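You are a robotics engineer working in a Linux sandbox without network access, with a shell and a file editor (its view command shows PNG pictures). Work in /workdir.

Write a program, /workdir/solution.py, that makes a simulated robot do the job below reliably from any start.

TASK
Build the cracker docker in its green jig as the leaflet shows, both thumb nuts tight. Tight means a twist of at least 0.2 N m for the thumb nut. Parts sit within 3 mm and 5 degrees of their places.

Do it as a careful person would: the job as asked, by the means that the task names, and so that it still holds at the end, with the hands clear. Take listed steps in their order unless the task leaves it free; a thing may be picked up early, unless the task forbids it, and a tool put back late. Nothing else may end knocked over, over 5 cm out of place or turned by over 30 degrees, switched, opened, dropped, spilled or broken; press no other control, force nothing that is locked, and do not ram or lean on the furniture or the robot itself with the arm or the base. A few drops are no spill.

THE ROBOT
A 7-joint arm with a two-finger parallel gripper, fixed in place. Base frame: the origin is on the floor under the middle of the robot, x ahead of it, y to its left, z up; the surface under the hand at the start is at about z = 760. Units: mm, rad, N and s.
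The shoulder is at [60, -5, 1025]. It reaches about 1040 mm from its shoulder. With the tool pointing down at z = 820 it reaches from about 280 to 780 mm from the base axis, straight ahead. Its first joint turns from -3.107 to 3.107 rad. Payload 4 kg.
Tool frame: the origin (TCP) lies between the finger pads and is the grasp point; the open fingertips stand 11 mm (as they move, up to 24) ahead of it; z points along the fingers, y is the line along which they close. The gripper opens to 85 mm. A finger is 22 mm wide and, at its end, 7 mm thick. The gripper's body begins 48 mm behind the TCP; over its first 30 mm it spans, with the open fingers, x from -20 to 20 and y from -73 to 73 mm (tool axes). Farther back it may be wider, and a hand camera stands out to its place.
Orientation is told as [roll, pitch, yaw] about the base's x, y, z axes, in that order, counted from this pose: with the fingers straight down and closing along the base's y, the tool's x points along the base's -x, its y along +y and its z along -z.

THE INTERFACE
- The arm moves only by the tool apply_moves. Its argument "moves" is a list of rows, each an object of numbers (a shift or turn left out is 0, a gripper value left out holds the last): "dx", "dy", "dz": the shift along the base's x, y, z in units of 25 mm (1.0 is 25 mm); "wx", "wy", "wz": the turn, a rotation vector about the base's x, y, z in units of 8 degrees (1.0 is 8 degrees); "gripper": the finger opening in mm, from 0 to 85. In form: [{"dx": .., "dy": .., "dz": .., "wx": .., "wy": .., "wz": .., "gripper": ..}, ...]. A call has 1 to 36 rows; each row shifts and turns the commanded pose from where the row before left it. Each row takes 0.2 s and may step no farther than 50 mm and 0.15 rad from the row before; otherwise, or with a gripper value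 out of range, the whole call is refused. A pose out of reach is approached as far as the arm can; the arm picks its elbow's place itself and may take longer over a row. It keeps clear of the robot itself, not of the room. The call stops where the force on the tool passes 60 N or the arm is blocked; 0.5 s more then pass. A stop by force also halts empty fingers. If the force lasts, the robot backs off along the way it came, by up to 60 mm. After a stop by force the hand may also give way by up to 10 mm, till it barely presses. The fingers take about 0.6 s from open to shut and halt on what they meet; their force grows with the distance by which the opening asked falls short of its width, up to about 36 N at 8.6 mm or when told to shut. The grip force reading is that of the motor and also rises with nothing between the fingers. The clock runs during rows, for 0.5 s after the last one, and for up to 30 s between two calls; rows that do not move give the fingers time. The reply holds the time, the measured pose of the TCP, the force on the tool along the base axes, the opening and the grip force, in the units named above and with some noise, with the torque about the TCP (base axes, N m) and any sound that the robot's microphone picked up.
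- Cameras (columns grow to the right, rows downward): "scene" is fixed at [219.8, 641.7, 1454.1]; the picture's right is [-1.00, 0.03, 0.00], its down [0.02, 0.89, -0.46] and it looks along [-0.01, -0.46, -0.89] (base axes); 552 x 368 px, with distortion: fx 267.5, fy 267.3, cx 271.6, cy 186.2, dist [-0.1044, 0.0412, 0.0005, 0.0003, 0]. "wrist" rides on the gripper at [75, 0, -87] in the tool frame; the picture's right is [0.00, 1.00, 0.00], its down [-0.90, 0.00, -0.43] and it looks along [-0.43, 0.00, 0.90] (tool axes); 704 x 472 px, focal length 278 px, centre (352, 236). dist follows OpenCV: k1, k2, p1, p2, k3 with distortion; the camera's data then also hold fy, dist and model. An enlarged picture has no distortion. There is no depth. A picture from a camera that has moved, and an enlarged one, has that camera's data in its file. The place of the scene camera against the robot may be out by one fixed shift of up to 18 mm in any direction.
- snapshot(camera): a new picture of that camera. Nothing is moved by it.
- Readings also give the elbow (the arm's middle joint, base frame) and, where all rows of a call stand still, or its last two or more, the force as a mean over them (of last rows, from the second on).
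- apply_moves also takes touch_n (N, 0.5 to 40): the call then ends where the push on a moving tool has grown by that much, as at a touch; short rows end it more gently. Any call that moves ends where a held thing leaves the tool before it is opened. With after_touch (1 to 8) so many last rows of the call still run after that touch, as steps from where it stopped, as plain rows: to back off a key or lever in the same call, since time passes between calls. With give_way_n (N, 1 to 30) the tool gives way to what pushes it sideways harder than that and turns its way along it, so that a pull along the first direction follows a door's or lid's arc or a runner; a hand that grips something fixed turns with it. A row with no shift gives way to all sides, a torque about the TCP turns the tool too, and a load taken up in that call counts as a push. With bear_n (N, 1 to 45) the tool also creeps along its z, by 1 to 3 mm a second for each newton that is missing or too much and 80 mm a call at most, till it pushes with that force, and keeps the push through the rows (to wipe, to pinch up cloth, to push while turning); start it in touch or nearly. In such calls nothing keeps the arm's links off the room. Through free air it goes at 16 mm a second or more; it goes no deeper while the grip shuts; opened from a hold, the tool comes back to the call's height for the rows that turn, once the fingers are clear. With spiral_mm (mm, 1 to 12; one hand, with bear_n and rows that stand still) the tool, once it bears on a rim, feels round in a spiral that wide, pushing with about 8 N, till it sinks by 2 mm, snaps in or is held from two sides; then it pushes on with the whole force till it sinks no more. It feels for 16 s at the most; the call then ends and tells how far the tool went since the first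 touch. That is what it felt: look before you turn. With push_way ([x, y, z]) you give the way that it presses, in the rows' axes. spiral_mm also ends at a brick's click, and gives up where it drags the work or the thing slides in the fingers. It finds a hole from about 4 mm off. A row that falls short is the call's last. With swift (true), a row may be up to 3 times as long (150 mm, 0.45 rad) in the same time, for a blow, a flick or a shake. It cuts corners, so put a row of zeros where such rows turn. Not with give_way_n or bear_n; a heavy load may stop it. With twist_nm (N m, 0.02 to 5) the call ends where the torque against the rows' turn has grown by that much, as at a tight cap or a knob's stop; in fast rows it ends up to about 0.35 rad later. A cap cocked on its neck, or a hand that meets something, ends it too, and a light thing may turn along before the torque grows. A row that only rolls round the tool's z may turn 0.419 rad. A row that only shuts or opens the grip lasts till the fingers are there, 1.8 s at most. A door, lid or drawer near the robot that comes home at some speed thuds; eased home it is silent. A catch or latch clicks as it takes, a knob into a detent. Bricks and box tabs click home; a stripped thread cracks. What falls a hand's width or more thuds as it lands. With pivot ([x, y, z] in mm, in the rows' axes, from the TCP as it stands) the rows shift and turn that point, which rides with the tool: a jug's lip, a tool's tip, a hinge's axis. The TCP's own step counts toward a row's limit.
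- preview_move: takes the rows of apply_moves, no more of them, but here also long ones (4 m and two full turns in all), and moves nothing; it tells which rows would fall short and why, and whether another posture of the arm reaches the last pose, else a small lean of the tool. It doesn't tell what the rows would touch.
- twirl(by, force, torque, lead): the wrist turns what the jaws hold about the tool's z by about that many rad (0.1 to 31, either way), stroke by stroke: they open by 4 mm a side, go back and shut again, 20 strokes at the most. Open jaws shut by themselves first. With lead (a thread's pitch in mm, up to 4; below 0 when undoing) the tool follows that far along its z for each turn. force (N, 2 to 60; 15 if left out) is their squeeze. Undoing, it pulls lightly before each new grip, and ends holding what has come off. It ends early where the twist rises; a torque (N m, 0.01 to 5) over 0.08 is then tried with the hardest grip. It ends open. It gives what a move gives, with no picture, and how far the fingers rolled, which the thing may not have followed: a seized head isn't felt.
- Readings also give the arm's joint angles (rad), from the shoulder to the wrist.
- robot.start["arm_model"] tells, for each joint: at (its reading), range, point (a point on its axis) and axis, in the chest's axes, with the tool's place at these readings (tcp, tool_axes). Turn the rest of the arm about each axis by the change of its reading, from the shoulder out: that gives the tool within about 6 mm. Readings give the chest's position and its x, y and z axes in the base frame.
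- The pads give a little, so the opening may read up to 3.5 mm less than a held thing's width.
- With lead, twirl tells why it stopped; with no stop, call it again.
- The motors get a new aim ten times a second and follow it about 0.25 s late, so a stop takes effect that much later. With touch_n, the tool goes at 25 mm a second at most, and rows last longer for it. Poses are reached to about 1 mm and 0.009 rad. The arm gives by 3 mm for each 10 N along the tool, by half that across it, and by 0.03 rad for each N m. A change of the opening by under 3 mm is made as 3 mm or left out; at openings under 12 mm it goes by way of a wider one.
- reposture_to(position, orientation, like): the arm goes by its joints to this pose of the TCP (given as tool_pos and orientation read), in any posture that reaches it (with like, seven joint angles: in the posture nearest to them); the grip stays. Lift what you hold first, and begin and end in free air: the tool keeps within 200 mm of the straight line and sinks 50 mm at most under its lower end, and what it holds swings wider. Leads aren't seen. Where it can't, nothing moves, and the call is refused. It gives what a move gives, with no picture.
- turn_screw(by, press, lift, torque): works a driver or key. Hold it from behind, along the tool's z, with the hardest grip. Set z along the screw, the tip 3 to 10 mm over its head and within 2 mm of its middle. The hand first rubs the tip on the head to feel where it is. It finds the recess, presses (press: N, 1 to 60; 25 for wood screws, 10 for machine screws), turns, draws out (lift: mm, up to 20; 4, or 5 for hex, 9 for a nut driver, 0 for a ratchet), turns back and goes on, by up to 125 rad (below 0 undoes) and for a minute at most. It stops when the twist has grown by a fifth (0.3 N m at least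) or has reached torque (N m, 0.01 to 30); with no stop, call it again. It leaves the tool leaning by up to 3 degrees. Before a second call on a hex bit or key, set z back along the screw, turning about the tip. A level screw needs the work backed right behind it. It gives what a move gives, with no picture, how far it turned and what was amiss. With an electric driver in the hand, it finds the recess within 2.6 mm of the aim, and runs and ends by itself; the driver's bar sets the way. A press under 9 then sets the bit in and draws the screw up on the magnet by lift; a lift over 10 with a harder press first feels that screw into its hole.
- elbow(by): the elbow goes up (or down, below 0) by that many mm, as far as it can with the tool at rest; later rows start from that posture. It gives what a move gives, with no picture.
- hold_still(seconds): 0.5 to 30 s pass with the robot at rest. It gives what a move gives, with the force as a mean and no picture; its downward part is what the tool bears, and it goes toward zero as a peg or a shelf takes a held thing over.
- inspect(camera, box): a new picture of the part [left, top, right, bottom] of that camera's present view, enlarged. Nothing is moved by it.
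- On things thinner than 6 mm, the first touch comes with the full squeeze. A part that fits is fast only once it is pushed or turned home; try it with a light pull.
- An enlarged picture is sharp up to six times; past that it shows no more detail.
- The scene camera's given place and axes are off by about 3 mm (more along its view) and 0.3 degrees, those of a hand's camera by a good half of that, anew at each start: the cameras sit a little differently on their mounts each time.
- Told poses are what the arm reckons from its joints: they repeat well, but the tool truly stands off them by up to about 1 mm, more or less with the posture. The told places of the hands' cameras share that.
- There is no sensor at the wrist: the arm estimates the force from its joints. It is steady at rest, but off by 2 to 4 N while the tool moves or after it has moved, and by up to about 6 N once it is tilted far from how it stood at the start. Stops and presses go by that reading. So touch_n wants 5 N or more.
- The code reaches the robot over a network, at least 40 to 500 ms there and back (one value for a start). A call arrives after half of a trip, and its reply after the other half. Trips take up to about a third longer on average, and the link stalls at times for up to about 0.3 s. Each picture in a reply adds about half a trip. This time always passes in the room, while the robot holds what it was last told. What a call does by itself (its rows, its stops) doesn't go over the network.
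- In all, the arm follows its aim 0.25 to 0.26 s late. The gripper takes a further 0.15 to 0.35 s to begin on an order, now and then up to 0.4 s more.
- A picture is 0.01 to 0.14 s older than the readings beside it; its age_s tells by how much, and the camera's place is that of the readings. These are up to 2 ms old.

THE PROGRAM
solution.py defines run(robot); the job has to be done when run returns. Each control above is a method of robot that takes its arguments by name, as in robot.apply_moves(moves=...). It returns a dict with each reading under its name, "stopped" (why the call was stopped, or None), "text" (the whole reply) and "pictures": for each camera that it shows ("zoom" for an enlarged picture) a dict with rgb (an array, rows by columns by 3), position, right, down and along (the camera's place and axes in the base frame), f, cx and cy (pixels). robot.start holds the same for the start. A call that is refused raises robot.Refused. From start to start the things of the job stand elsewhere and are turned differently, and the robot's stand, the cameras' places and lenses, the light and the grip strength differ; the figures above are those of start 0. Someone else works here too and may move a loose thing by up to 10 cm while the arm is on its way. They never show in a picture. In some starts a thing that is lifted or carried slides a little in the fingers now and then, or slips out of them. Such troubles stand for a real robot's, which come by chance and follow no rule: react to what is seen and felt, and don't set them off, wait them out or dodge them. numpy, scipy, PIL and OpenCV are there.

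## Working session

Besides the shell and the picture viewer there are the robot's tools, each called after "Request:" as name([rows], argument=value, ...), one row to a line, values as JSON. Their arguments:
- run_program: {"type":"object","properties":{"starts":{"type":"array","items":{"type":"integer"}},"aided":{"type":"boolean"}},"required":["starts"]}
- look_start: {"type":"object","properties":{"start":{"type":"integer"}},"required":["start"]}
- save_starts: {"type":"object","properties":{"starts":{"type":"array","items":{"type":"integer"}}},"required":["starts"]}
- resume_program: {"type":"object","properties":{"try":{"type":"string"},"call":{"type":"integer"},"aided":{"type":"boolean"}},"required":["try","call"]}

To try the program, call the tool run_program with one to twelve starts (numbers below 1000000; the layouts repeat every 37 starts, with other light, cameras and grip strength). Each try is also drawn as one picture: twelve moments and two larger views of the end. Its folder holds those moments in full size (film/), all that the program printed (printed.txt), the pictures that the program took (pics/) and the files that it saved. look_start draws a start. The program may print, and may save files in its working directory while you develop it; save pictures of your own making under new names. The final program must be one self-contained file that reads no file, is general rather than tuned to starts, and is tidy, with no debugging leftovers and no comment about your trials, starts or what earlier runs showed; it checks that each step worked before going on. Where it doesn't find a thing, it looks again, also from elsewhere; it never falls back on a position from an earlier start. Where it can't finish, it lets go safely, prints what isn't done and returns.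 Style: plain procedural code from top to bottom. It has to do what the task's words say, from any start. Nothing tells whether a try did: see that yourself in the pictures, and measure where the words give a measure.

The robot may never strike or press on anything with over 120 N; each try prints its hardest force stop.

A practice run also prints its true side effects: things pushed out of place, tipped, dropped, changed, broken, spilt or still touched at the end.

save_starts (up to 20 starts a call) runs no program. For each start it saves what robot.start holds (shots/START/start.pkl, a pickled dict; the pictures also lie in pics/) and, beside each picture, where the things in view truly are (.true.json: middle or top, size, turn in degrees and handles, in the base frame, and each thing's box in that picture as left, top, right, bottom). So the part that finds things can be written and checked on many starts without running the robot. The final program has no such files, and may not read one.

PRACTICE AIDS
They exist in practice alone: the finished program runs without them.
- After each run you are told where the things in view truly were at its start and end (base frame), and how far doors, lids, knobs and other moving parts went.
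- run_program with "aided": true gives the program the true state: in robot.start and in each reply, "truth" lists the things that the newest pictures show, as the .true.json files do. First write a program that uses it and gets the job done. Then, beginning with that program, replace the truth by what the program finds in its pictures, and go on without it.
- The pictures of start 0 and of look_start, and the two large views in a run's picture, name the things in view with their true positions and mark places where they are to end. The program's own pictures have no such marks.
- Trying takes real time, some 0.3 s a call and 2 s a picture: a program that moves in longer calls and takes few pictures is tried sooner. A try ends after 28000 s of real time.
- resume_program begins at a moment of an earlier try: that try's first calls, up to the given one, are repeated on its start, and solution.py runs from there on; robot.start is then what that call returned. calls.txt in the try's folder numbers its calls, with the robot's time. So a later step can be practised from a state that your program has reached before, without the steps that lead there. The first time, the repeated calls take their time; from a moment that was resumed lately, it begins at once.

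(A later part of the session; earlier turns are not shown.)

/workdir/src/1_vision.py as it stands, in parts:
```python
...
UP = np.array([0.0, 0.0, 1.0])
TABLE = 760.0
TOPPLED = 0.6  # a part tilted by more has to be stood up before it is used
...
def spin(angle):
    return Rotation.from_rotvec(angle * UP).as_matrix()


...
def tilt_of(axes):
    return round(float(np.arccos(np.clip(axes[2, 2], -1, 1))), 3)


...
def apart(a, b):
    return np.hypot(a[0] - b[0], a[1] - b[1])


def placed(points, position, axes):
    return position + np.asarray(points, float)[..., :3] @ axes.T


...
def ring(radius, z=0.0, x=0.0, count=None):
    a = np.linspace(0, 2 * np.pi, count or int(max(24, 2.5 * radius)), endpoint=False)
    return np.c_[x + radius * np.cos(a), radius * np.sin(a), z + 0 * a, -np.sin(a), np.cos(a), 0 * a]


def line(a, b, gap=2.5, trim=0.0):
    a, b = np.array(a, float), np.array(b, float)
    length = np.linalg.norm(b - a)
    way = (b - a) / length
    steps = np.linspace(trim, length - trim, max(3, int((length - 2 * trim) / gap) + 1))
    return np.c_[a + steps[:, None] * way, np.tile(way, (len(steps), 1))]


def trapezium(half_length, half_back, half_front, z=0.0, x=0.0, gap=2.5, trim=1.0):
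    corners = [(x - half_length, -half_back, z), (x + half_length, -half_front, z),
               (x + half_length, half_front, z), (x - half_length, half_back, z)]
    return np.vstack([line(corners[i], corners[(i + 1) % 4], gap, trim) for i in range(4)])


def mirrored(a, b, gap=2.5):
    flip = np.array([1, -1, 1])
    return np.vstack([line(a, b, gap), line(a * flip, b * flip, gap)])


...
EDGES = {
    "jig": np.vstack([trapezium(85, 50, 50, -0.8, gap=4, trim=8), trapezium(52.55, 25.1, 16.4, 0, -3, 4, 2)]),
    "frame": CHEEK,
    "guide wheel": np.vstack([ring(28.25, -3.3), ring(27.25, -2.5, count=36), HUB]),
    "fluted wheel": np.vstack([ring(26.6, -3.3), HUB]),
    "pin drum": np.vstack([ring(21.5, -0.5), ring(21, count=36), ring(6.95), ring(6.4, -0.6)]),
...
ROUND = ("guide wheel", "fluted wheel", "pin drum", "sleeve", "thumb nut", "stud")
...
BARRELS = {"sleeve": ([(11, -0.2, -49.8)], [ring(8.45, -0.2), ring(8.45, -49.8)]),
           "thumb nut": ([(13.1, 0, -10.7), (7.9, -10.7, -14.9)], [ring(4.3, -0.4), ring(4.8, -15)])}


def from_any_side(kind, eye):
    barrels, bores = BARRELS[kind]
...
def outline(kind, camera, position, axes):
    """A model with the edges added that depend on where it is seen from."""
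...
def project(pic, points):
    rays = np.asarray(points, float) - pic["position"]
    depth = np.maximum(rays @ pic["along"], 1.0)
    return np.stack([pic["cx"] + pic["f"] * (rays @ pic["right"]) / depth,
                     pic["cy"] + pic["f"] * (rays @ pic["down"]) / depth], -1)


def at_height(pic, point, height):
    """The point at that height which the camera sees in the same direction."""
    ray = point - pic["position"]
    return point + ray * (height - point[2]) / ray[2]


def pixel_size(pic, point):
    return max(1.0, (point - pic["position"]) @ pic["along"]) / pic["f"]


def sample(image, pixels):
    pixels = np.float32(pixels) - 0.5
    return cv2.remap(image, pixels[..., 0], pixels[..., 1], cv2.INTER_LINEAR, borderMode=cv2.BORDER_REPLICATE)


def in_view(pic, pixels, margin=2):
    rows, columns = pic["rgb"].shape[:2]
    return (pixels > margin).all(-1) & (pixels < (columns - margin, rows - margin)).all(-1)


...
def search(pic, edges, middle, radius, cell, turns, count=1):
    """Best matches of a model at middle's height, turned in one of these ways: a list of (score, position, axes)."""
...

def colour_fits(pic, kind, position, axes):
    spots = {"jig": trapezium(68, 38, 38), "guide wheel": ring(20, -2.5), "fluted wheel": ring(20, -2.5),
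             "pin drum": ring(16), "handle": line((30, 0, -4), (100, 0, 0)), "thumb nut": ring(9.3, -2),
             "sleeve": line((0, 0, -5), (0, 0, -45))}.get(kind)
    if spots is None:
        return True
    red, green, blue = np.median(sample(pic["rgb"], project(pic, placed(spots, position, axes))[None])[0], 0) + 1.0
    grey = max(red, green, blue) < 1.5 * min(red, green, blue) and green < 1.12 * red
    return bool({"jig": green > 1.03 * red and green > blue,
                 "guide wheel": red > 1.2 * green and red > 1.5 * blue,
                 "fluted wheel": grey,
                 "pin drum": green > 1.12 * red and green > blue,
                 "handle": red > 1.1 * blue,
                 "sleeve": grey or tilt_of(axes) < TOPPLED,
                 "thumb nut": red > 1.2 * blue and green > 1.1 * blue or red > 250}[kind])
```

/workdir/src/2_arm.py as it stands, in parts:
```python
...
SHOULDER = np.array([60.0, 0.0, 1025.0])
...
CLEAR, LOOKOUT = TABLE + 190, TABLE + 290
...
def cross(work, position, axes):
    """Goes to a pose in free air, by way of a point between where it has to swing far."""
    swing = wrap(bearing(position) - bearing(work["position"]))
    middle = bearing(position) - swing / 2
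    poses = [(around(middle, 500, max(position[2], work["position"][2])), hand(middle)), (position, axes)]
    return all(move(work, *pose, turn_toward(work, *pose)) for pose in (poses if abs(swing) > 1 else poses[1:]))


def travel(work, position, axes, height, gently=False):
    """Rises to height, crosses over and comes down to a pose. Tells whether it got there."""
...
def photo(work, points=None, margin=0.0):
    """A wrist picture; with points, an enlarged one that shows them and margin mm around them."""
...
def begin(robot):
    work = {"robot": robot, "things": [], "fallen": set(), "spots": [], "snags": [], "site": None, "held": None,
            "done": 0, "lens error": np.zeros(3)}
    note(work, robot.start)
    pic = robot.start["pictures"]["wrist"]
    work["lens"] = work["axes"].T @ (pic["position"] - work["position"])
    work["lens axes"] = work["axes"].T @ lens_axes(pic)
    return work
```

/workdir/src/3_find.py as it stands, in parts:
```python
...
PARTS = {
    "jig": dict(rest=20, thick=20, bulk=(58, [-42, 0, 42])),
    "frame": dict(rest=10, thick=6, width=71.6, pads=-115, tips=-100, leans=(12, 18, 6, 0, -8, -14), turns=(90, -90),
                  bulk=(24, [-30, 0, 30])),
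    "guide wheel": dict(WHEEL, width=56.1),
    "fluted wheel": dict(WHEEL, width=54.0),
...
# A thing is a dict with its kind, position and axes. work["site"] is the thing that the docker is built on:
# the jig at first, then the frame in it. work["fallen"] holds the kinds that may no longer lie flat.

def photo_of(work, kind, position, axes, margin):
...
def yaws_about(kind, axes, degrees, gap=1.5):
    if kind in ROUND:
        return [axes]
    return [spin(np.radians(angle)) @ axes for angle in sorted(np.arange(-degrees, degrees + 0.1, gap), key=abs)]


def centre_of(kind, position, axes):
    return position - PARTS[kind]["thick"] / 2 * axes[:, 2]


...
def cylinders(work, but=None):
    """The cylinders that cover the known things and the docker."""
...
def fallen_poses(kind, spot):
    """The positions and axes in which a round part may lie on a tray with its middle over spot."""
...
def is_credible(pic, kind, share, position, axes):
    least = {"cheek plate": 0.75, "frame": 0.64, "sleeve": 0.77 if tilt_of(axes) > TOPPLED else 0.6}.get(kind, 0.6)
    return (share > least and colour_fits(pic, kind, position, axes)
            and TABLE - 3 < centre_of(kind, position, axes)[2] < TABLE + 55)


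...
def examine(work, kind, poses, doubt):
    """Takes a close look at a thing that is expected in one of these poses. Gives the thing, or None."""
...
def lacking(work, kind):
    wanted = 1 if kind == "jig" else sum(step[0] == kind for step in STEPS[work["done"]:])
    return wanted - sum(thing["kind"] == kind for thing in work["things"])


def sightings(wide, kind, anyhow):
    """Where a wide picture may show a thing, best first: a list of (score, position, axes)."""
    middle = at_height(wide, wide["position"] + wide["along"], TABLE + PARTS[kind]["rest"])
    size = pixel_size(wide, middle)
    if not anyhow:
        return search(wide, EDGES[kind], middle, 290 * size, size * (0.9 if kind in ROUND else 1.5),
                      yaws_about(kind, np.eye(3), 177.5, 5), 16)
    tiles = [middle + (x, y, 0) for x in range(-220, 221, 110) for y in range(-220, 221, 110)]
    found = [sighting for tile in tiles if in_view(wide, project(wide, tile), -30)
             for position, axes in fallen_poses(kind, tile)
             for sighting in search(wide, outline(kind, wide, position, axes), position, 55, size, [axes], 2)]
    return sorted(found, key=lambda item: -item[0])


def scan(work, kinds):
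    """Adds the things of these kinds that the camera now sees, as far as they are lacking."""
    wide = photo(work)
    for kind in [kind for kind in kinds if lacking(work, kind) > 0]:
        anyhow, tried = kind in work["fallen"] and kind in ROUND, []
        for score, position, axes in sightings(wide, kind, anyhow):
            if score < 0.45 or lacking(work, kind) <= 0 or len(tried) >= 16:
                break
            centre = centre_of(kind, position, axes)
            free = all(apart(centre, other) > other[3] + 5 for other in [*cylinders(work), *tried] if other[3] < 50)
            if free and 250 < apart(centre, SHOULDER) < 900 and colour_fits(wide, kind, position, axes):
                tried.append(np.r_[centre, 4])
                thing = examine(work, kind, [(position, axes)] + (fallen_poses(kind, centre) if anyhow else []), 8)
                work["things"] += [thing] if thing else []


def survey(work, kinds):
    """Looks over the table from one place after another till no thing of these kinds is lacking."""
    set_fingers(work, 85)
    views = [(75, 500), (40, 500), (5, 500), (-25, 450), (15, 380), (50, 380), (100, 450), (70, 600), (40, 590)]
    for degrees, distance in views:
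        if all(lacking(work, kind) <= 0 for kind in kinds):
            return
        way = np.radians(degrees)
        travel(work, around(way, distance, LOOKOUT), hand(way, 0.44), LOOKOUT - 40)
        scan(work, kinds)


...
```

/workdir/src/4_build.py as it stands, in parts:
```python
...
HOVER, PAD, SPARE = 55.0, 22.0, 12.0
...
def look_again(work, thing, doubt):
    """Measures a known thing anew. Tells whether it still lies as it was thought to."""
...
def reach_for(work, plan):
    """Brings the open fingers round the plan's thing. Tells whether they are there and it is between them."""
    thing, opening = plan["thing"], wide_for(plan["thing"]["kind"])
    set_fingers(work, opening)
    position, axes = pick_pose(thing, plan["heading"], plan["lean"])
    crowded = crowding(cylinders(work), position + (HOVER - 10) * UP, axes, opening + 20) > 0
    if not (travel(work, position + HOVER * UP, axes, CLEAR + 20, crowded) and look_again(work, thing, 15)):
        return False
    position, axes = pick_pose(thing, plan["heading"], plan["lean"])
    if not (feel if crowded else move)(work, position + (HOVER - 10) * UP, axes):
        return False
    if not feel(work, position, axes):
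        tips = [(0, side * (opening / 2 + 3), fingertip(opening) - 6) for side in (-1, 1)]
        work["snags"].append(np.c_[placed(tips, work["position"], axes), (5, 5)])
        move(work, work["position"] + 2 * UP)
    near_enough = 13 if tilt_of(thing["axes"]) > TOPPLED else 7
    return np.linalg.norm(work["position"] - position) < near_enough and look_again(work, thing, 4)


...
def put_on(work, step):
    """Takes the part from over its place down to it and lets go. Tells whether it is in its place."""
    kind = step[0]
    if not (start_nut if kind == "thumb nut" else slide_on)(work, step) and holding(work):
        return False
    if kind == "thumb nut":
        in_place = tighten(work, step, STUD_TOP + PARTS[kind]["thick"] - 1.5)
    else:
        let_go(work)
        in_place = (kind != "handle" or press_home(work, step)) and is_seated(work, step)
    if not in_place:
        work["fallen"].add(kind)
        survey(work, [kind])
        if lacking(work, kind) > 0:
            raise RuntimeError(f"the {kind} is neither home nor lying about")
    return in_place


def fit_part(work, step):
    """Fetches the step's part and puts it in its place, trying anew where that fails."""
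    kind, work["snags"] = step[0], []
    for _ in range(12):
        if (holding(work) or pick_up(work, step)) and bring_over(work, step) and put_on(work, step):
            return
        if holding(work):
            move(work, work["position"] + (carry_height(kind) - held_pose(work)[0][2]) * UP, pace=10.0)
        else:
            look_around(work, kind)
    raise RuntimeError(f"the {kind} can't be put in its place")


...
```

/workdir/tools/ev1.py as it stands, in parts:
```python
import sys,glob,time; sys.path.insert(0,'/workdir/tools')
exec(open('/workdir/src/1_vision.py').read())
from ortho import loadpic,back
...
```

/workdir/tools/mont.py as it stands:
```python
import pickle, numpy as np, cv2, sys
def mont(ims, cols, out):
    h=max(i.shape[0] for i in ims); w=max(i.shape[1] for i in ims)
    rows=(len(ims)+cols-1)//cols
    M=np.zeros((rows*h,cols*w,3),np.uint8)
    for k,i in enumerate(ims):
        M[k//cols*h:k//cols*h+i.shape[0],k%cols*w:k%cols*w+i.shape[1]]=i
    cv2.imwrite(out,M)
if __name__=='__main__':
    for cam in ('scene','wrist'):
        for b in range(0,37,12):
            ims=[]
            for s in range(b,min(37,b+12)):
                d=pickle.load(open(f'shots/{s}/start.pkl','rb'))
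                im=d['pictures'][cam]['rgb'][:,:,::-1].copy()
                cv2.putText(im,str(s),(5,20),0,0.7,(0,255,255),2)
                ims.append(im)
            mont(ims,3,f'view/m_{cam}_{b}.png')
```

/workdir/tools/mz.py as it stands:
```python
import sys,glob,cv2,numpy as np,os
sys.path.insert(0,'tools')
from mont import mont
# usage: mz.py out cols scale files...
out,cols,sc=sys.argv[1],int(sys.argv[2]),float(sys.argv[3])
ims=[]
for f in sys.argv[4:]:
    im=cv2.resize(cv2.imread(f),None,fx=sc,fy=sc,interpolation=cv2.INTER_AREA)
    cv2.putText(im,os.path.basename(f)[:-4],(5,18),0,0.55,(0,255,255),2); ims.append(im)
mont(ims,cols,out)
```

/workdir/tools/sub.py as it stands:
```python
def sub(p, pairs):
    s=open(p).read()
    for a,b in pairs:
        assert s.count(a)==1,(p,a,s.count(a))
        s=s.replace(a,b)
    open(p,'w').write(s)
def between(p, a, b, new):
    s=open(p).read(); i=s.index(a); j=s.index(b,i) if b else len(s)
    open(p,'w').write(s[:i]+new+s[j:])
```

```bash
cd /workdir; ls runs/033_start21 | grep -v "^m[0-9]" ; ls runs/033_start21/pics | wc -l; ls runs/033_start21/pics | sed -n 1,12p; ls tools; for s in 21 34 12; do echo == $s; ls runs/033_start$s/pics | grep "wrist.png" | tr '\n' ' '; echo; done; grep -n "snapshot" runs/033_start21/calls.txt | head -40
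```

```text
calls.txt
film
film.png
log.txt
pics
printed.txt
solution.py
788
000_scene.json
000_scene.png
000_wrist.json
000_wrist.png
004_wrist.json
004_wrist.png
005_zoom.json
005_zoom.png
006_zoom.json
006_zoom.png
007_zoom.json
007_zoom.png
base.py
dm.py
dr.py
ev0.py
ev1.py
kin.py
mont.py
mz.py
ortho.py
st.py
stitch.py
sub.py
summ.py
tc.py
tf.py
tn.py
tw.py
== 21
000_wrist.png 004_wrist.png 038_wrist.png 048_wrist.png 191_wrist.png 254_wrist.png 295_wrist.png 393_wrist.png 467_wrist.png 477_wrist.png 499_wrist.png 511_wrist.png 533_wrist.png 544_wrist.png 566_wrist.png 575_wrist.png 597_wrist.png 607_wrist.png 629_wrist.png 639_wrist.png 660_wrist.png 671_wrist.png 692_wrist.png 703_wrist.png 724_wrist.png 735_wrist.png 756_wrist.png 766_wrist.png 787_wrist.png 797_wrist.png 818_wrist.png 829_wrist.png 
== 34
000_wrist.png 004_wrist.png 036_wrist.png 051_wrist.png 060_wrist.png 067_wrist.png 125_wrist.png 171_wrist.png 181_wrist.png 389_wrist.png 440_wrist.png 492_wrist.png 503_wrist.png 513_wrist.png 522_wrist.png 532_wrist.png 545_wrist.png 555_wrist.png 565_wrist.png 579_wrist.png 591_wrist.png 602_wrist.png 612_wrist.png 622_wrist.png 
== 12
000_wrist.png 004_wrist.png 036_wrist.png 051_wrist.png 164_wrist.png 305_wrist.png 368_wrist.png 410_wrist.png 474_wrist.png 492_wrist.png 515_wrist.png 536_wrist.png 558_wrist.png 581_wrist.png 597_wrist.png 612_wrist.png 626_wrist.png 640_wrist.png 655_wrist.png 669_wrist.png 680_wrist.png 695_wrist.png 
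3:3 6.2 s snapshot
35:35 20.2 s snapshot
43:43 28.4 s snapshot
162:162 248.4 s snapshot
218:218 349.5 s snapshot
256:256 421.7 s snapshot
347:347 587.4 s snapshot
415:415 807.7 s snapshot
424:424 853.0 s snapshot
444:444 984.0 s snapshot
455:455 1039.2 s snapshot
475:475 1171.3 s snapshot
485:485 1219.7 s snapshot
505:505 1351.7 s snapshot
514:514 1393.0 s snapshot
534:534 1512.1 s snapshot
544:544 1556.6 s snapshot
564:564 1666.8 s snapshot
574:574 1711.7 s snapshot
594:594 1829.9 s snapshot
604:604 1874.7 s snapshot
624:624 1989.3 s snapshot
635:635 2039.5 s snapshot
655:655 2153.8 s snapshot
665:665 2198.6 s snapshot
685:685 2313.4 s snapshot
695:695 2364.4 s snapshot
715:715 2482.7 s snapshot
725:725 2527.0 s snapshot
745:745 2639.8 s snapshot
755:755 2688.6 s snapshot
```

```bash
cd /workdir; python tools/mz.py view/a.png 2 1.0 runs/033_start21/pics/393_wrist.png runs/033_start34/pics/440_wrist.png runs/033_start12/pics/474_wrist.png runs/033_start12/pics/305_wrist.png; cat tools/base.py | head -40; cat runs/033_start21/pics/393_wrist.json
```

```text
import numpy as np, cv2
from scipy.spatial.transform import Rotation as Rot
R0=np.diag([-1.,1.,-1.])
D=np.radians
S={}
def hand(h,t=0.):
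    return Rot.from_euler('ZY',[h,-t]).as_matrix()@np.diag([1.,-1,-1])
def note(r):
    S['mp']=np.array(r['tool_pos'],float); S['mR']=Rot.from_euler('xyz',r['orientation']).as_matrix()@R0; S['r']=r
    return r
def sync():
    S['p']=S['mp'].copy(); S['R']=S['mR'].copy()
    y=S['R'][:,1]; h=np.arctan2(y[0],-y[1]); S['h']+=(h-S['h']+np.pi)%(2*np.pi)-np.pi
    S['t']=np.arctan2(S['R'][2,0],-S['R'][2,2])
def init(robot):
    note(robot.start); S['g']=85.; S['h']=np.pi; S['t']=0.; sync()
def go(robot,p=None,h=None,t=None,g=None,step=40.,still=1,tag='',**kw):
    p=S['p'].copy() if p is None else np.array(p,float); h=S['h'] if h is None else h; t=S['t'] if t is None else t
    if g is not None: S['g']=g
    n=max(1,int(np.ceil(np.linalg.norm(p-S['p'])/step)),int(np.ceil((np.hypot(h-S['h'],t-S['t'])+0.01)/.13)))
    rows=[];Rp=S['R']
    for k in range(1,n+1):
        Rk=hand(S['h']+(h-S['h'])*k/n,S['t']+(t-S['t'])*k/n)
        w=Rot.from_matrix(Rk@Rp.T).as_rotvec(); Rp=Rk
        rows.append(dict(zip(('dx','dy','dz','wx','wy','wz'),[float(v) for v in np.r_[(p-S['p'])/n/25,np.degrees(w)/8]]),gripper=S['g']))
    rows+=[{'gripper':S['g']}]*still
    while rows:
        r=note(robot.apply_moves(moves=rows[:36],**kw)); rows=rows[36:]
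        if r['stopped']: break
    S['h']=h;S['t']=t;S['p']=p;S['R']=Rp
    snd=[l for l in r['text'].split('\n') if 'sound' in l or 'heard' in l]
    if tag or r['stopped'] or snd or np.linalg.norm(S['mp']-p)>2:
        print(r['t'],tag,np.round(p,1),round(np.degrees(h)),round(np.degrees(t)),'err',np.round(S['mp']-p,1),'F',r['contact_force'],'op',r['opening'],r['grasp_force'],r['stopped'] or '',snd or '')
    if r['stopped'] or np.linalg.norm(S['mp']-p)>5: sync()
    return r
def proj(pic,P):
    d=np.asarray(P,float)-pic['position']
    z=d@pic['along']
    return np.stack([pic['cx']+pic['f']*(d@pic['right'])/z,pic['cy']+pic['f']*(d@pic['down'])/z],-1)
def cam_now():
{"position": [409.9, 218.9, 1101.2], "right": [0.5333, -0.846, -0.0051], "down": [-0.846, -0.5334, 0.0034], "along": [-0.0055, 0.0025, -1.0], "f": 278.2, "cx": 352.0, "cy": 236.0, "age_s": 0.031}
```

View /workdir/view/a.png

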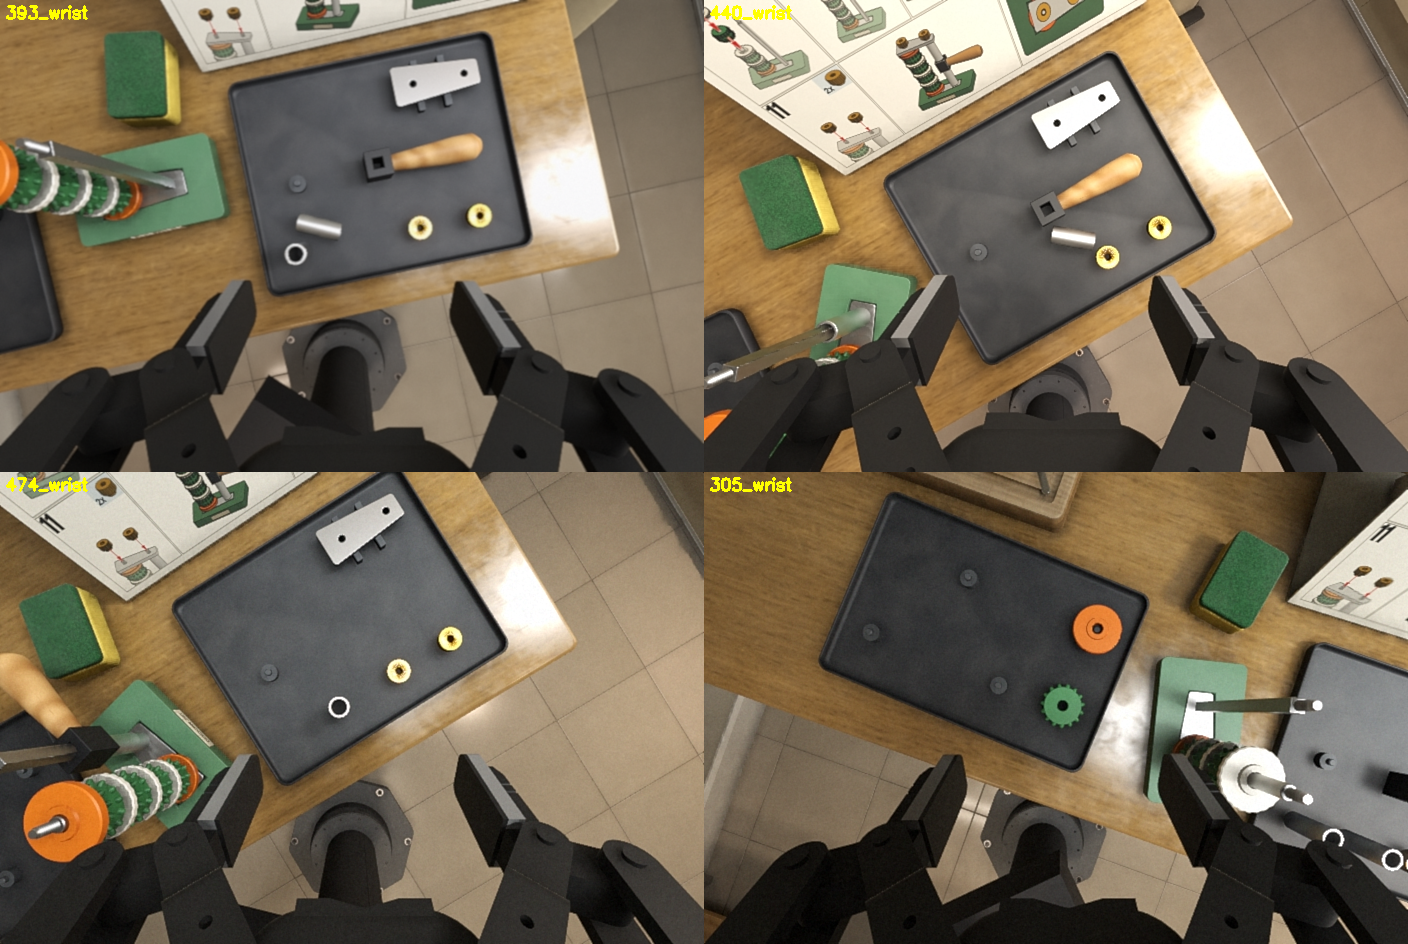

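```bash
cd /workdir; cat > tools/ls.py <<'EOF'
import sys, json, time, numpy as np, cv2
src="".join(open(f"/workdir/src/{n}").read() for n in ("1_vision.py","2_arm.py","3_find.py","4_build.py"))
exec(src)
np.set_printoptions(precision=1,suppress=True,linewidth=200)
def load(p):
    d=json.load(open(p+".json")); d={k:(np.array(v,float) if isinstance(v,list) else v) for k,v in d.items()}
    d["rgb"]=np.ascontiguousarray(cv2.imread(p+".png")[:,:,::-1]); return d
CASES=[("033_start21/pics/393_wrist",(397,259)),("033_start34/pics/440_wrist",(619,125)),("033_start12/pics/368_wrist",(502,155)),("033_start12/pics/410_wrist",(502,155)),("033_start12/pics/492_wrist",(448,158)),("033_start34/pics/389_wrist",(543,181))]
if __name__=="__main__":
  for p,t in CASES:
    w=load("/workdir/runs/"+p); t0=time.time()
    s=sightings(w,"sleeve",True)
    hits=[(i,round(sc,2),centre_of("sleeve",q,a).round(),round(np.degrees(tilt_of(a))),colour_fits(w,"sleeve",q,a)) for i,(sc,q,a) in enumerate(s) if apart(centre_of("sleeve",q,a),t)<10][:4]
    print(p,"%.1fs"%(time.time()-t0),"top",[round(x[0],2) for x in s[:60:10]],hits)
EOF
python tools/ls.py; python tools/mz.py view/a.png 2 1.0 runs/033_start12/pics/368_wrist.png runs/033_start12/pics/410_wrist.png runs/033_start12/pics/492_wrist.png runs/033_start34/pics/389_wrist.png
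```

```text
033_start21/pics/393_wrist 30.8s top [0.86, 0.58, 0.54, 0.52, 0.51, 0.51] [(105, 0.48, array([397., 259., 775.]), 88, True), (134, 0.46, array([397., 258., 775.]), 88, True), (213, 0.44, array([397., 259., 780.]), 77, True), (312, 0.43, array([394., 259., 775.]), 88, True)]
033_start34/pics/440_wrist 34.4s top [0.68, 0.56, 0.54, 0.53, 0.52, 0.51] [(106, 0.48, array([620., 125., 775.]), 88, True), (162, 0.46, array([621., 126., 775.]), 88, True), (164, 0.46, array([618., 126., 775.]), 88, True), (212, 0.45, array([620., 125., 775.]), 88, True)]
033_start12/pics/368_wrist 32.2s top [0.89, 0.57, 0.55, 0.53, 0.53, 0.52] [(41, 0.52, array([504., 156., 775.]), 88, True), (46, 0.52, array([503., 157., 775.]), 88, True), (101, 0.48, array([503., 155., 775.]), 88, True), (107, 0.47, array([503., 156., 775.]), 88, True)]
033_start12/pics/410_wrist 31.0s top [0.59, 0.56, 0.55, 0.53, 0.52, 0.51] [(34, 0.53, array([501., 154., 775.]), 88, True), (46, 0.51, array([501., 155., 775.]), 88, True), (54, 0.5, array([500., 155., 775.]), 88, True), (65, 0.5, array([501., 156., 775.]), 88, True)]
033_start12/pics/492_wrist 35.4s top [0.76, 0.54, 0.52, 0.51, 0.49, 0.48] [(22, 0.51, array([444., 155., 775.]), 88, True), (34, 0.5, array([447., 154., 780.]), 77, True), (38, 0.5, array([445., 155., 775.]), 88, True), (58, 0.48, array([445., 152., 775.]), 88, True)]
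033_start34/pics/389_wrist 31.2s top [0.9, 0.56, 0.53, 0.52, 0.51, 0.5] [(47, 0.5, array([545., 182., 775.]), 88, True), (57, 0.49, array([545., 182., 775.]), 88, True), (81, 0.48, array([545., 182., 775.]), 88, True), (88, 0.47, array([545., 181., 775.]), 88, True)]
```

View /workdir/view/a.png

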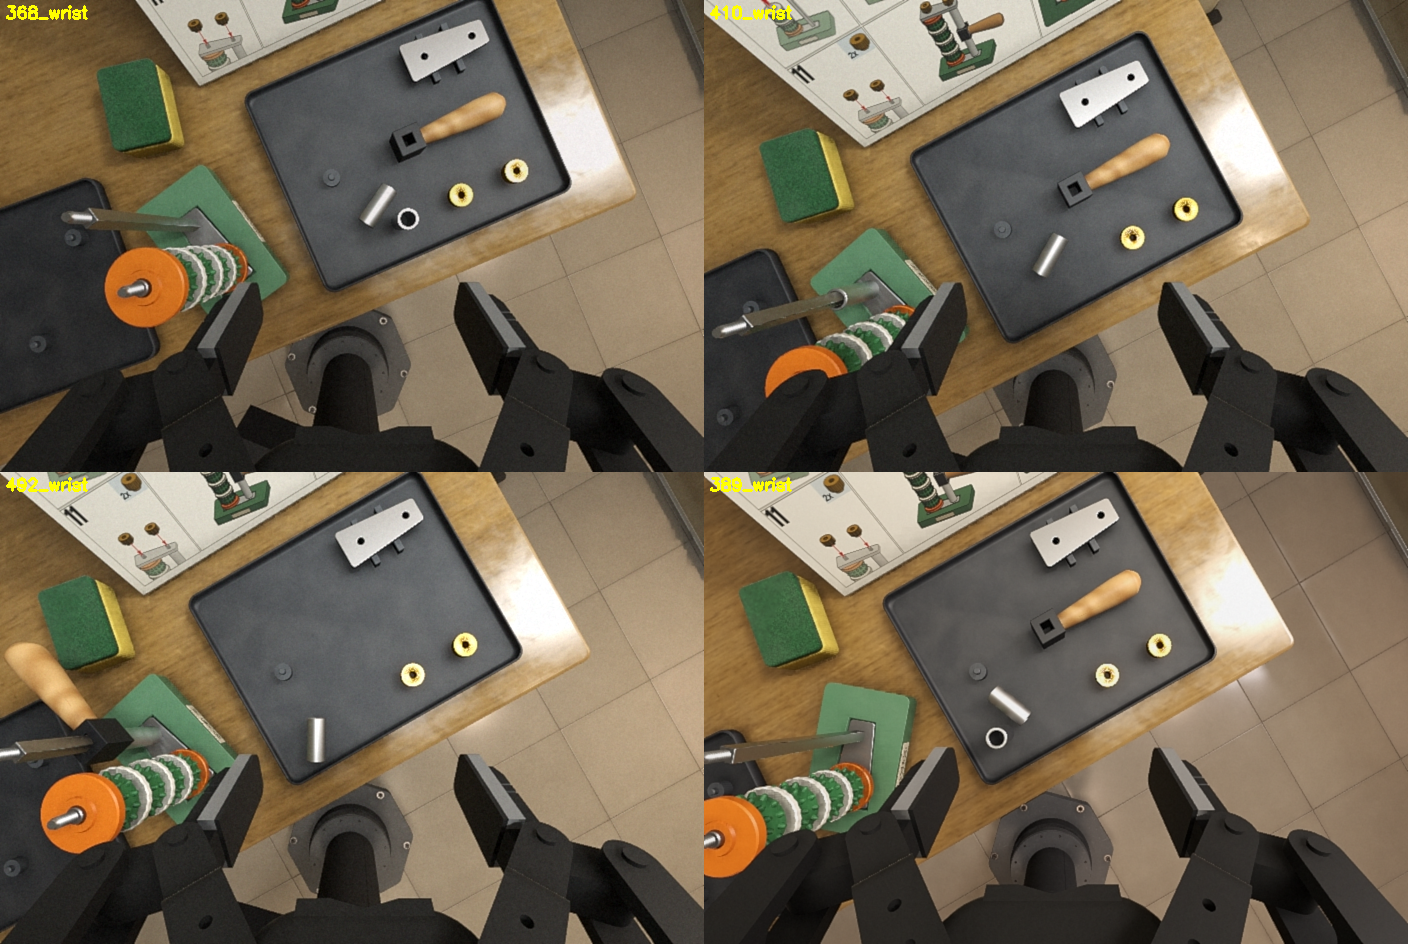

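```bash
cd /workdir; cat > tools/ls2.py <<'EOF'
exec(open("/workdir/tools/ls.py").read().split('if __name__')[0])
def ends(pic,q,a):
    spots=[line((0,0,z),(0,0,z+5),1) for z in (3,-10,-45,-58)]
    c=[sample(pic["rgb"],project(pic,placed(s,q,a))[None])[0].mean(0) for s in spots]
    return round(float(min(np.abs(c[0]-c[1]).mean(),np.abs(c[2]-c[3]).mean())))
for p,t in CASES:
    w=load("/workdir/runs/"+p); t0=time.time()
    middle=at_height(w,w["position"]+w["along"],TABLE+15); size=pixel_size(w,middle)
    for name,model in (("rect",trapezium(25,10.6,10.6,trim=2)),("rect2",trapezium(25,10.6,10.6,gap=2,trim=3))):
        s=search(w,model,middle,290*size,size,[spin(a) for a in np.arange(0,np.pi,0.087)],16)
        out=[]
        for sc,c,a in s:
            ax=a@Rotation.from_euler("y",np.pi/2).as_matrix(); q=c+25*ax[:,2]
            out.append("%s%.2f/%d%s"%("*" if apart(c,t)<10 else "",sc,ends(w,q,ax),"" if colour_fits(w,"sleeve",q,ax) else "c"))
        print(p,name,"%.1fs"%(time.time()-t0)," ".join(out))
EOF
python tools/ls2.py
```

```text
033_start21/pics/393_wrist rect 1.3s 0.68/17c 0.65/0 0.64/1 0.62/47c 0.61/2c 0.61/1c 0.61/7c 0.60/1 0.60/1c 0.60/5c 0.60/42c 0.59/0c 0.59/2c 0.59/2c 0.59/3c 0.59/6c
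033_start21/pics/393_wrist rect2 2.5s 0.71/17c 0.69/0 0.66/4 0.66/47c 0.64/1c 0.64/3c 0.64/7c 0.64/4c 0.63/1 0.62/0c 0.62/6c 0.62/1c 0.62/6c 0.62/42c *0.62/155 0.62/2c
033_start34/pics/440_wrist rect 1.3s 0.68/15c 0.66/2 0.65/0 0.62/1c 0.62/2 0.61/4 0.60/6c 0.60/4c 0.60/0 0.60/0c 0.59/1c 0.59/1 0.59/4c 0.59/34c 0.58/1c 0.58/0c
033_start34/pics/440_wrist rect2 2.5s 0.72/15c 0.69/2 0.68/0 0.66/2 0.65/1c 0.64/13c 0.64/9c 0.63/1 0.63/4c 0.62/1c 0.62/4 0.62/1c 0.62/1 0.62/1c 0.61/6c 0.61/4c
033_start12/pics/368_wrist rect 1.3s 0.68/40c 0.66/17c 0.64/3 0.63/2 0.58/0 0.57/23c 0.56/35c 0.56/37c 0.56/2 0.55/4 0.55/6 *0.55/37 0.54/2c 0.53/39c 0.52/22c 0.52/3
033_start12/pics/368_wrist rect2 2.5s 0.70/17c 0.70/42c 0.67/4 0.67/2 0.60/2 0.58/4 0.58/35c 0.58/37c 0.58/0 0.57/1 0.57/1c 0.56/18c *0.56/54 0.56/21c 0.55/1 0.55/2
033_start12/pics/410_wrist rect 1.4s 0.71/54c 0.67/18c 0.67/2 0.65/3 0.65/7 0.63/3c 0.63/3 0.62/3 0.62/1 0.60/25c 0.57/24c 0.56/1c *0.56/51 0.55/12 0.55/4 0.54/2c
033_start12/pics/410_wrist rect2 2.7s 0.74/54c 0.70/6 0.69/18c 0.67/7 0.67/3 0.64/3c 0.64/1 0.64/3 0.63/3 0.60/25c 0.59/0c *0.58/50 0.58/13 0.58/1 0.58/24c 0.57/4
033_start12/pics/492_wrist rect 1.4s 0.66/31 0.64/1 0.63/4 0.59/2 0.58/43c 0.58/0c 0.58/0 0.55/4 0.55/2 *0.55/172 0.55/29c 0.54/1 0.54/3 0.53/51 0.53/2 0.52/3
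033_start12/pics/492_wrist rect2 2.7s 0.69/65 0.66/4 0.66/1 0.62/6 0.61/0c 0.60/1 0.59/43c *0.58/172 0.58/2 0.57/29c 0.57/3 0.57/5 0.56/4 0.56/1 0.56/64 0.56/10c
033_start34/pics/389_wrist rect 1.4s 0.70/19c 0.64/0 0.62/4 *0.61/135 0.61/7c 0.60/23c 0.60/1c 0.60/1c 0.60/2c 0.59/2 0.59/7c 0.59/1c 0.58/1c 0.58/18c 0.57/1c 0.57/1
033_start34/pics/389_wrist rect2 2.7s 0.72/19c 0.67/0 *0.67/153 0.66/4 0.63/1c 0.63/7c 0.62/1c 0.62/23c 0.62/2 0.62/1c 0.62/7c 0.61/5c 0.61/1 0.61/1c 0.60/35 0.59/1c
```

```bash
cd /workdir; cat > tools/ls3.py <<'EOF'
exec(open("/workdir/tools/ls.py").read().split('if __name__')[0])
from multiprocessing import Pool
def ends(pic,q,a):
    spots=[line((0,-6,z),(0,6,z)) for z in (6,-7,-43,-56)]
    side=np.cross(a[:,2],UP); side/=np.linalg.norm(side); A=np.c_[np.cross(side,a[:,2]),side,a[:,2]]
    c=[sample(pic["rgb"],project(pic,placed(s,q,A))[None])[0].mean(0) for s in spots]
    return round(float(min(np.abs(c[0]-c[1]).mean(),np.abs(c[2]-c[3]).mean())))
def ends2(pic,q,a):
    c=np.float32(sample(pic["rgb"],project(pic,placed([(0,0,z) for z in (6,-7,-56,-43)],q,a))[None])[0])
    return round(float(np.abs(c[::2]-c[1::2]).mean(1).min()))
def one(c):
    p,t=c
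    w=load("/workdir/runs/"+p)
    s=sightings(w,"sleeve",True); res=[p]
    for f in (ends,ends2):
      out=[];tried=[]
      for sc,q,a in s:
        if sc<.4 or len(out)>14: break
        c=centre_of("sleeve",q,a)
        if any(apart(c,o)<9 for o in tried) or not colour_fits(w,"sleeve",q,a) or not 250<apart(c,SHOULDER)<900: continue
        e=f(w,q,a) if tilt_of(a)>.6 else 999
        if e<20: continue
        tried.append(c); out.append("%s%.2f/%d"%("*" if apart(c,t)<10 else "",sc,e))
      res.append("\n   "+" ".join(out))
    return " ".join(res)
print("\n".join(Pool(6).map(one,CASES)))
EOF
nproc; python tools/ls3.py
```

```text
2
033_start21/pics/393_wrist 
   0.86/999 0.78/999 0.60/29 0.59/76 0.55/999 0.55/38 0.55/37 0.54/27 0.52/34 0.51/999 0.51/21 0.50/67 0.50/85 0.50/74 0.50/81 
   0.86/999 0.78/999 0.64/31 0.60/33 0.59/65 0.55/999 0.55/78 0.55/41 0.52/36 0.51/999 0.51/20 0.50/62 0.50/86 0.50/78 0.50/82
033_start34/pics/440_wrist 
   0.68/999 0.57/44 0.56/90 0.55/20 0.54/95 0.53/131 0.51/54 0.51/999 0.51/32 0.50/31 0.50/24 0.49/62 0.49/62 0.48/999 0.48/27 
   0.68/999 0.57/42 0.56/89 0.55/21 0.54/95 0.53/145 0.51/54 0.51/999 0.51/33 0.50/32 0.49/73 0.49/54 0.49/21 0.48/999 0.48/999
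033_start12/pics/368_wrist 
   0.89/999 0.66/999 0.61/58 0.57/24 0.57/76 0.56/999 0.56/49 0.55/90 0.54/49 0.54/21 0.53/34 0.53/49 0.53/49 *0.52/72 0.51/87 
   0.89/999 0.66/999 0.64/22 0.61/55 0.57/28 0.57/79 0.56/999 0.55/107 0.55/20 0.54/35 0.53/49 0.53/49 0.53/51 *0.52/60 0.51/54
033_start12/pics/410_wrist 
   0.57/26 0.57/999 0.56/68 0.55/999 0.55/28 0.55/31 0.54/21 0.54/85 0.54/101 *0.53/89 0.52/50 0.51/22 0.51/999 0.50/20 0.50/73 
   0.57/25 0.57/999 0.56/74 0.55/999 0.55/30 0.55/37 0.54/20 0.54/84 0.54/108 *0.53/106 0.52/50 0.51/999 0.51/21 0.50/75 0.50/999
033_start12/pics/492_wrist 
   0.76/999 0.61/66 0.55/999 0.54/40 0.53/34 0.52/25 *0.51/100 0.50/58 0.49/63 0.48/90 0.48/44 0.47/70 0.47/34 0.47/28 0.47/30 
   0.76/999 0.61/60 0.56/25 0.55/999 0.54/38 0.53/30 0.53/36 0.52/24 *0.51/148 0.50/22 0.50/56 0.49/59 0.49/26 0.48/81 0.48/22
033_start34/pics/389_wrist 
   0.90/999 0.74/999 0.59/26 0.53/42 0.53/999 0.52/26 0.52/34 0.51/20 *0.50/100 0.50/67 0.49/37 0.48/60 0.48/27 0.48/42 0.48/78 
   0.90/999 0.74/999 0.59/39 0.59/28 0.56/24 0.53/999 0.52/20 0.52/29 0.52/37 0.51/26 *0.50/156 0.50/64 0.49/37 0.48/57 0.48/78
```

```bash
cd /workdir; cp -r src src_v2; grep -h "examine.* sleeve\|seen_anyhow.* sleeve" runs/0{28,31,33}_*/log.txt | grep -v " 8[23][0-9]\.[0-9 ]*\] d" | awk '{for(i=1;i<=NF;i++) if($i=="sleeve"){print $(i+1);break}}' | sort -n | uniq -c | tr '\n' ';'; echo; cat tools/sub.py
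```

```text
      2 0.16;      2 0.22;      2 0.23;      2 0.24;      2 0.25;      2 0.26;      4 0.27;      4 0.28;      9 0.29;     10 0.30;      8 0.31;      8 0.32;      7 0.33;     12 0.34;      9 0.35;     17 0.36;     16 0.37;     11 0.38;     18 0.39;     12 0.40;     14 0.41;     15 0.42;     11 0.43;     16 0.44;     15 0.45;     17 0.46;      8 0.47;      8 0.48;      7 0.49;      4 0.50;      3 0.51;      5 0.52;      2 0.53;      2 0.54;      1 0.55;      1 0.57;      3 0.59;      1 0.61;      1 0.63;      1 0.64;      1 0.65;      2 0.67;      1 0.70;      1 0.79;      1 0.81;      2 0.82;      2 0.83;      4 0.84;      9 0.85;      7 0.86;      9 0.87;     17 0.88;     27 0.89;     33 0.90;     45 0.91;     46 0.92;     25 0.93;     14 0.94;      4 0.95;      4 0.96;      2 0.97;      2 0.98;
def sub(p, pairs):
    s=open(p).read()
    for a,b in pairs:
        assert s.count(a)==1,(p,a,s.count(a))
        s=s.replace(a,b)
    open(p,'w').write(s)
def between(p, a, b, new):
    s=open(p).read(); i=s.index(a); j=s.index(b,i) if b else len(s)
    open(p,'w').write(s[:i]+new+s[j:])
```

```bash
cd /workdir; grep -H "examine.* sleeve\|seen_anyhow.* sleeve" runs/0{28,31,33}_*/log.txt | grep -v " 8[23][0-9]\.[0-9 ]*\] d" | awk '{for(i=1;i<=NF;i++) if($i=="sleeve"){ if ($(i+1)>0.56 && $(i+1)<0.83) print;break}}' | sed -E 's/ +/ /g' | cut -c1-170; python - <<'EOF'
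import sys; sys.path.insert(0,"/workdir/tools")
from sub import *
sub("/workdir/src/1_vision.py",[
('''           "thumb nut": ([(13.1, 0, -10.7), (7.9, -10.7, -14.9)], [ring(4.3, -0.4), ring(4.8, -15)])}
''','''           "thumb nut": ([(13.1, 0, -10.7), (7.9, -10.7, -14.9)], [ring(4.3, -0.4), ring(4.8, -15)])}
SLEEVE_SIDE = np.vstack([mirrored((0, 10.6, -3), (0, 10.6, -47), 2)]
                        + [line((0, -7.6, z), (0, 7.6, z), 2) for z in (0, -50)])
'''),
('''def colour_fits(pic, kind, position, axes):
''','''def ends_stand_out(pic, position, axes):
    """Whether a lying sleeve differs in colour from the ground past both of its ends."""
    spots = placed([(0, 0, z) for z in (6, -7, -56, -43)], position, axes)
    colours = np.float32(sample(pic["rgb"], project(pic, spots)[None])[0])
    return np.abs(colours[::2] - colours[1::2]).mean(1).min() > 15


def colour_fits(pic, kind, position, axes):
'''),
('''"sleeve": grey or tilt_of(axes) < TOPPLED,''','''"sleeve": tilt_of(axes) < TOPPLED or grey and ends_stand_out(pic, position, axes),'''),
])
between("/workdir/src/3_find.py","def sightings","def survey",'''def sightings(wide, kind, anyhow):
    """Where a wide picture may show a thing: a list of (score, position, axes)."""
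    middle = at_height(wide, wide["position"] + wide["along"], TABLE + PARTS[kind]["rest"])
    size = pixel_size(wide, middle)
    if anyhow and kind != "sleeve":
        tiles = [middle + (x, y, 0) for x in range(-220, 221, 110) for y in range(-220, 221, 110)]
        return [sighting for tile in tiles if in_view(wide, project(wide, tile), -30)
                for position, axes in fallen_poses(kind, tile)
                for sighting in search(wide, outline(kind, wide, position, axes), position, 55, size, [axes], 2)]
    found = search(wide, EDGES[kind], middle, 290 * size, size * (0.9 if kind in ROUND else 1.5),
                   yaws_about(kind, np.eye(3), 177.5, 5), 16)
    if anyhow:
        turns = [Rotation.from_euler("ZY", [angle, np.pi / 2]).as_matrix() for angle in np.arange(0, np.pi, 0.087)]
        found += search(wide, SLEEVE_SIDE, at_height(wide, middle, TABLE + 15), 320 * size, 1.1 * size, turns, 120)
    return found


def scan(work, kinds):
    """Adds the things of these kinds that the camera now sees, as far as they are lacking."""
    wide = photo(work)
    for kind in [kind for kind in kinds if lacking(work, kind) > 0]:
        anyhow, tried = kind in work["fallen"] and kind in ROUND, []
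        for score, position, axes in sorted(sightings(wide, kind, anyhow), key=lambda item: -item[0]):
            if score < 0.45 or lacking(work, kind) <= 0 or len(tried) >= 16:
                break
            centre = centre_of(kind, position, axes)
            free = all(apart(centre, other) > other[3] + 5 for other in [*cylinders(work), *tried] if other[3] < 50)
            if free and 250 < apart(centre, SHOULDER) < 900 and colour_fits(wide, kind, position, axes):
                tried.append(np.r_[centre, 4])
                thing = examine(work, kind, [(position, axes)] + (fallen_poses(kind, centre) if anyhow else []), 8)
                if thing and sum(apart(centre_of(**thing), miss) < 12 for miss in work["misses"]) < 2:
                    work["things"].append(thing)


''')
sub("/workdir/src/3_find.py",[
('''            work["fallen"].add(kind)
        if surveys < 2:''','''            work["fallen"].add(kind)
            work["misses"] = []
        if surveys < 2:'''),
('''# the jig at first, then the frame in it. work["fallen"] holds the kinds that may no longer lie flat.
''','''# the jig at first, then the frame in it. work["fallen"] holds the kinds that may no longer lie flat, and
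# work["misses"] the places where a thing was not there when the hand came for it.
'''),
('''"sleeve": 0.77 if tilt_of(axes) > TOPPLED else 0.6}''','''"sleeve": 0.72}'''),
])
sub("/workdir/src/2_arm.py",[('''"spots": [], "snags": [], "site": None, "held": None,
            "done": 0, "lens error"''','''"spots": [], "snags": [], "misses": [], "site": None,
            "held": None, "done": 0, "lens error"''')])
sub("/workdir/src/4_build.py",[
('''    if not (travel(work, position + HOVER * UP, axes, CLEAR + 20, crowded) and look_again(work, thing, 15)):
        return False
''','''    if not travel(work, position + HOVER * UP, axes, CLEAR + 20, crowded):
        return False
    if not look_again(work, thing, 15):
        work["misses"].append(centre_of(**thing))
        return False
'''),
('''    kind, work["snags"] = step[0], []''','''    kind, work["snags"], work["misses"] = step[0], [], []'''),
])
EOF
cat > tools/ls4.py <<'EOF'
exec(open("/workdir/tools/ls.py").read().split('if __name__')[0])
for p,t in CASES:
    w=load("/workdir/runs/"+p); t0=time.time()
    s=sorted(sightings(w,"sleeve",True),key=lambda i:-i[0]); out=[];tried=[]
    for sc,q,a in s:
        if sc<.45 or len(out)>15: break
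        c=centre_of("sleeve",q,a)
        if any(apart(c,o)<9 for o in tried) or not colour_fits(w,"sleeve",q,a) or not 250<apart(c,SHOULDER)<900: continue
        tried.append(c); out.append("%s%.2f%s"%("*" if apart(c,t)<10 else "",sc,"" if tilt_of(a)>.6 else "s"))
    print(p,"%.1fs"%(time.time()-t0)," ".join(out), "min", round(min(x[0] for x in s[16:] if tilt_of(x[2])>.6),2))
EOF
python tools/ls4.py
```

```text
runs/028_start38/log.txt: 6.1 m022 examine<scan<survey<run<<module> sleeve 0.61 [205. 796.6 814.7] d [ 0.3 -2.2 0.7] rot [ 0. -0. -0.]
runs/028_start38/log.txt: 612.2 m123 examine<scan<look_around<fit_part<run sleeve 0.59 [155.9 661.9 818.9] d [0.4 1.8 4.9] rot [-0. -0. 0.]
runs/028_start60/log.txt: 21.4 m035 examine<scan<survey<run<<module> sleeve 0.81 [525.6 94.3 811.3] d [ 0.8 -2.4 -2.7] rot [-0. 0. -0.]
runs/028_start70/log.txt: 6.2 m026 examine<scan<survey<run<<module> sleeve 0.57 [373.3 174.9 809.5] d [ 1.9 -4.2 -4.5] rot [ 0. 0. -0.]
runs/028_start72/log.txt: 9.9 m029 examine<scan<survey<run<<module> sleeve 0.65 [561.2 197.6 813.5] d [ 1.2 -0.8 -0.5] rot [ 0. -0. 0.]
runs/031_start39/log.txt: 6.2 m026 examine<scan<survey<run<<module> sleeve 0.79 [549.8 209.8 813.7] d [ 0.3 -1.2 -0.3] rot [-0. 0. -0.]
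runs/031_start43/log.txt: 31.2 m043 examine<scan<survey<run<<module> sleeve 0.63 [526. 163.3 810.3] d [ 0.6 -2.8 -3.7] rot [-0. 0. -0.]
runs/031_start45/log.txt: 28.5 m035 examine<scan<survey<run<<module> sleeve 0.67 [524.9 164.6 813.2] d [ 0.1 -0.4 -0.8] rot [-0. 0. 0.]
runs/031_start72/log.txt: 9.9 m029 examine<scan<survey<run<<module> sleeve 0.64 [564.4 194.8 810.3] d [ 4.4 -3.5 -3.7] rot [ 0. -0. 0.]
runs/033_start12/log.txt: 6.3 m024 examine<scan<survey<run<<module> sleeve 0.59 [202.8 796.4 810.3] d [-1.5 2.4 -3.7] rot [-0. 0. -0.]
runs/033_start12/log.txt: 24.0 m036 examine<scan<survey<run<<module> sleeve 0.82 [450.9 162. 809.7] d [ 0.7 -2.3 -4.3] rot [0. 0. 0.]
runs/033_start13/log.txt: 6.6 m026 examine<scan<survey<run<<module> sleeve 0.70 [561.5 199.7 809.8] d [ 5. -3.8 -4.2] rot [0. 0. 0.]
runs/033_start13/log.txt: 6.6 m028 examine<scan<survey<run<<module> sleeve 0.67 [512.7 247.8 813. ] d [ 1.2 -0.7 -1. ] rot [-0. -0. -0.]
runs/033_start23/log.txt: 19.3 m034 examine<scan<survey<run<<module> sleeve 0.82 [525.5 88.7 810.6] d [ 0.8 -2.7 -3.4] rot [-0. 0. 0.]
runs/033_start33/log.txt: 6.4 m026 examine<scan<survey<run<<module> sleeve 0.59 [136.9 805.5 809.6] d [-5.6 6.2 -4.4] rot [ 0. -0. 0.]
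033_start21/pics/393_wrist 1.5s 0.90s 0.76s 0.63s *0.59 0.55 0.53s 0.51 0.51 0.50 0.50 0.48 0.46s min 0.46
033_start34/pics/440_wrist 1.4s 0.66s 0.66s 0.63s 0.59s *0.58 0.55 0.55 0.52 0.52s 0.50s 0.49 0.48 min 0.45
033_start12/pics/368_wrist 1.4s 0.92s 0.71s 0.70s 0.58s *0.55 0.54s 0.54 0.53s 0.53s 0.52 0.49 0.48 0.47 0.47 0.46 min 0.43
033_start12/pics/410_wrist 1.4s 0.73s 0.65s 0.60s *0.57 0.53s 0.53s 0.53 0.52 0.51 0.50 0.49s 0.48s 0.48s 0.46s 0.46 min 0.42
033_start12/pics/492_wrist 1.4s 0.73 0.72s 0.64s *0.59 0.58s 0.58s 0.57 0.56s 0.51 0.48 0.48 0.47 0.46 min 0.43
033_start34/pics/389_wrist 1.4s 0.93s 0.70s 0.67s *0.66 0.63s 0.59 0.57 0.52 0.50 0.50 0.49s 0.48s 0.47 min 0.44
```

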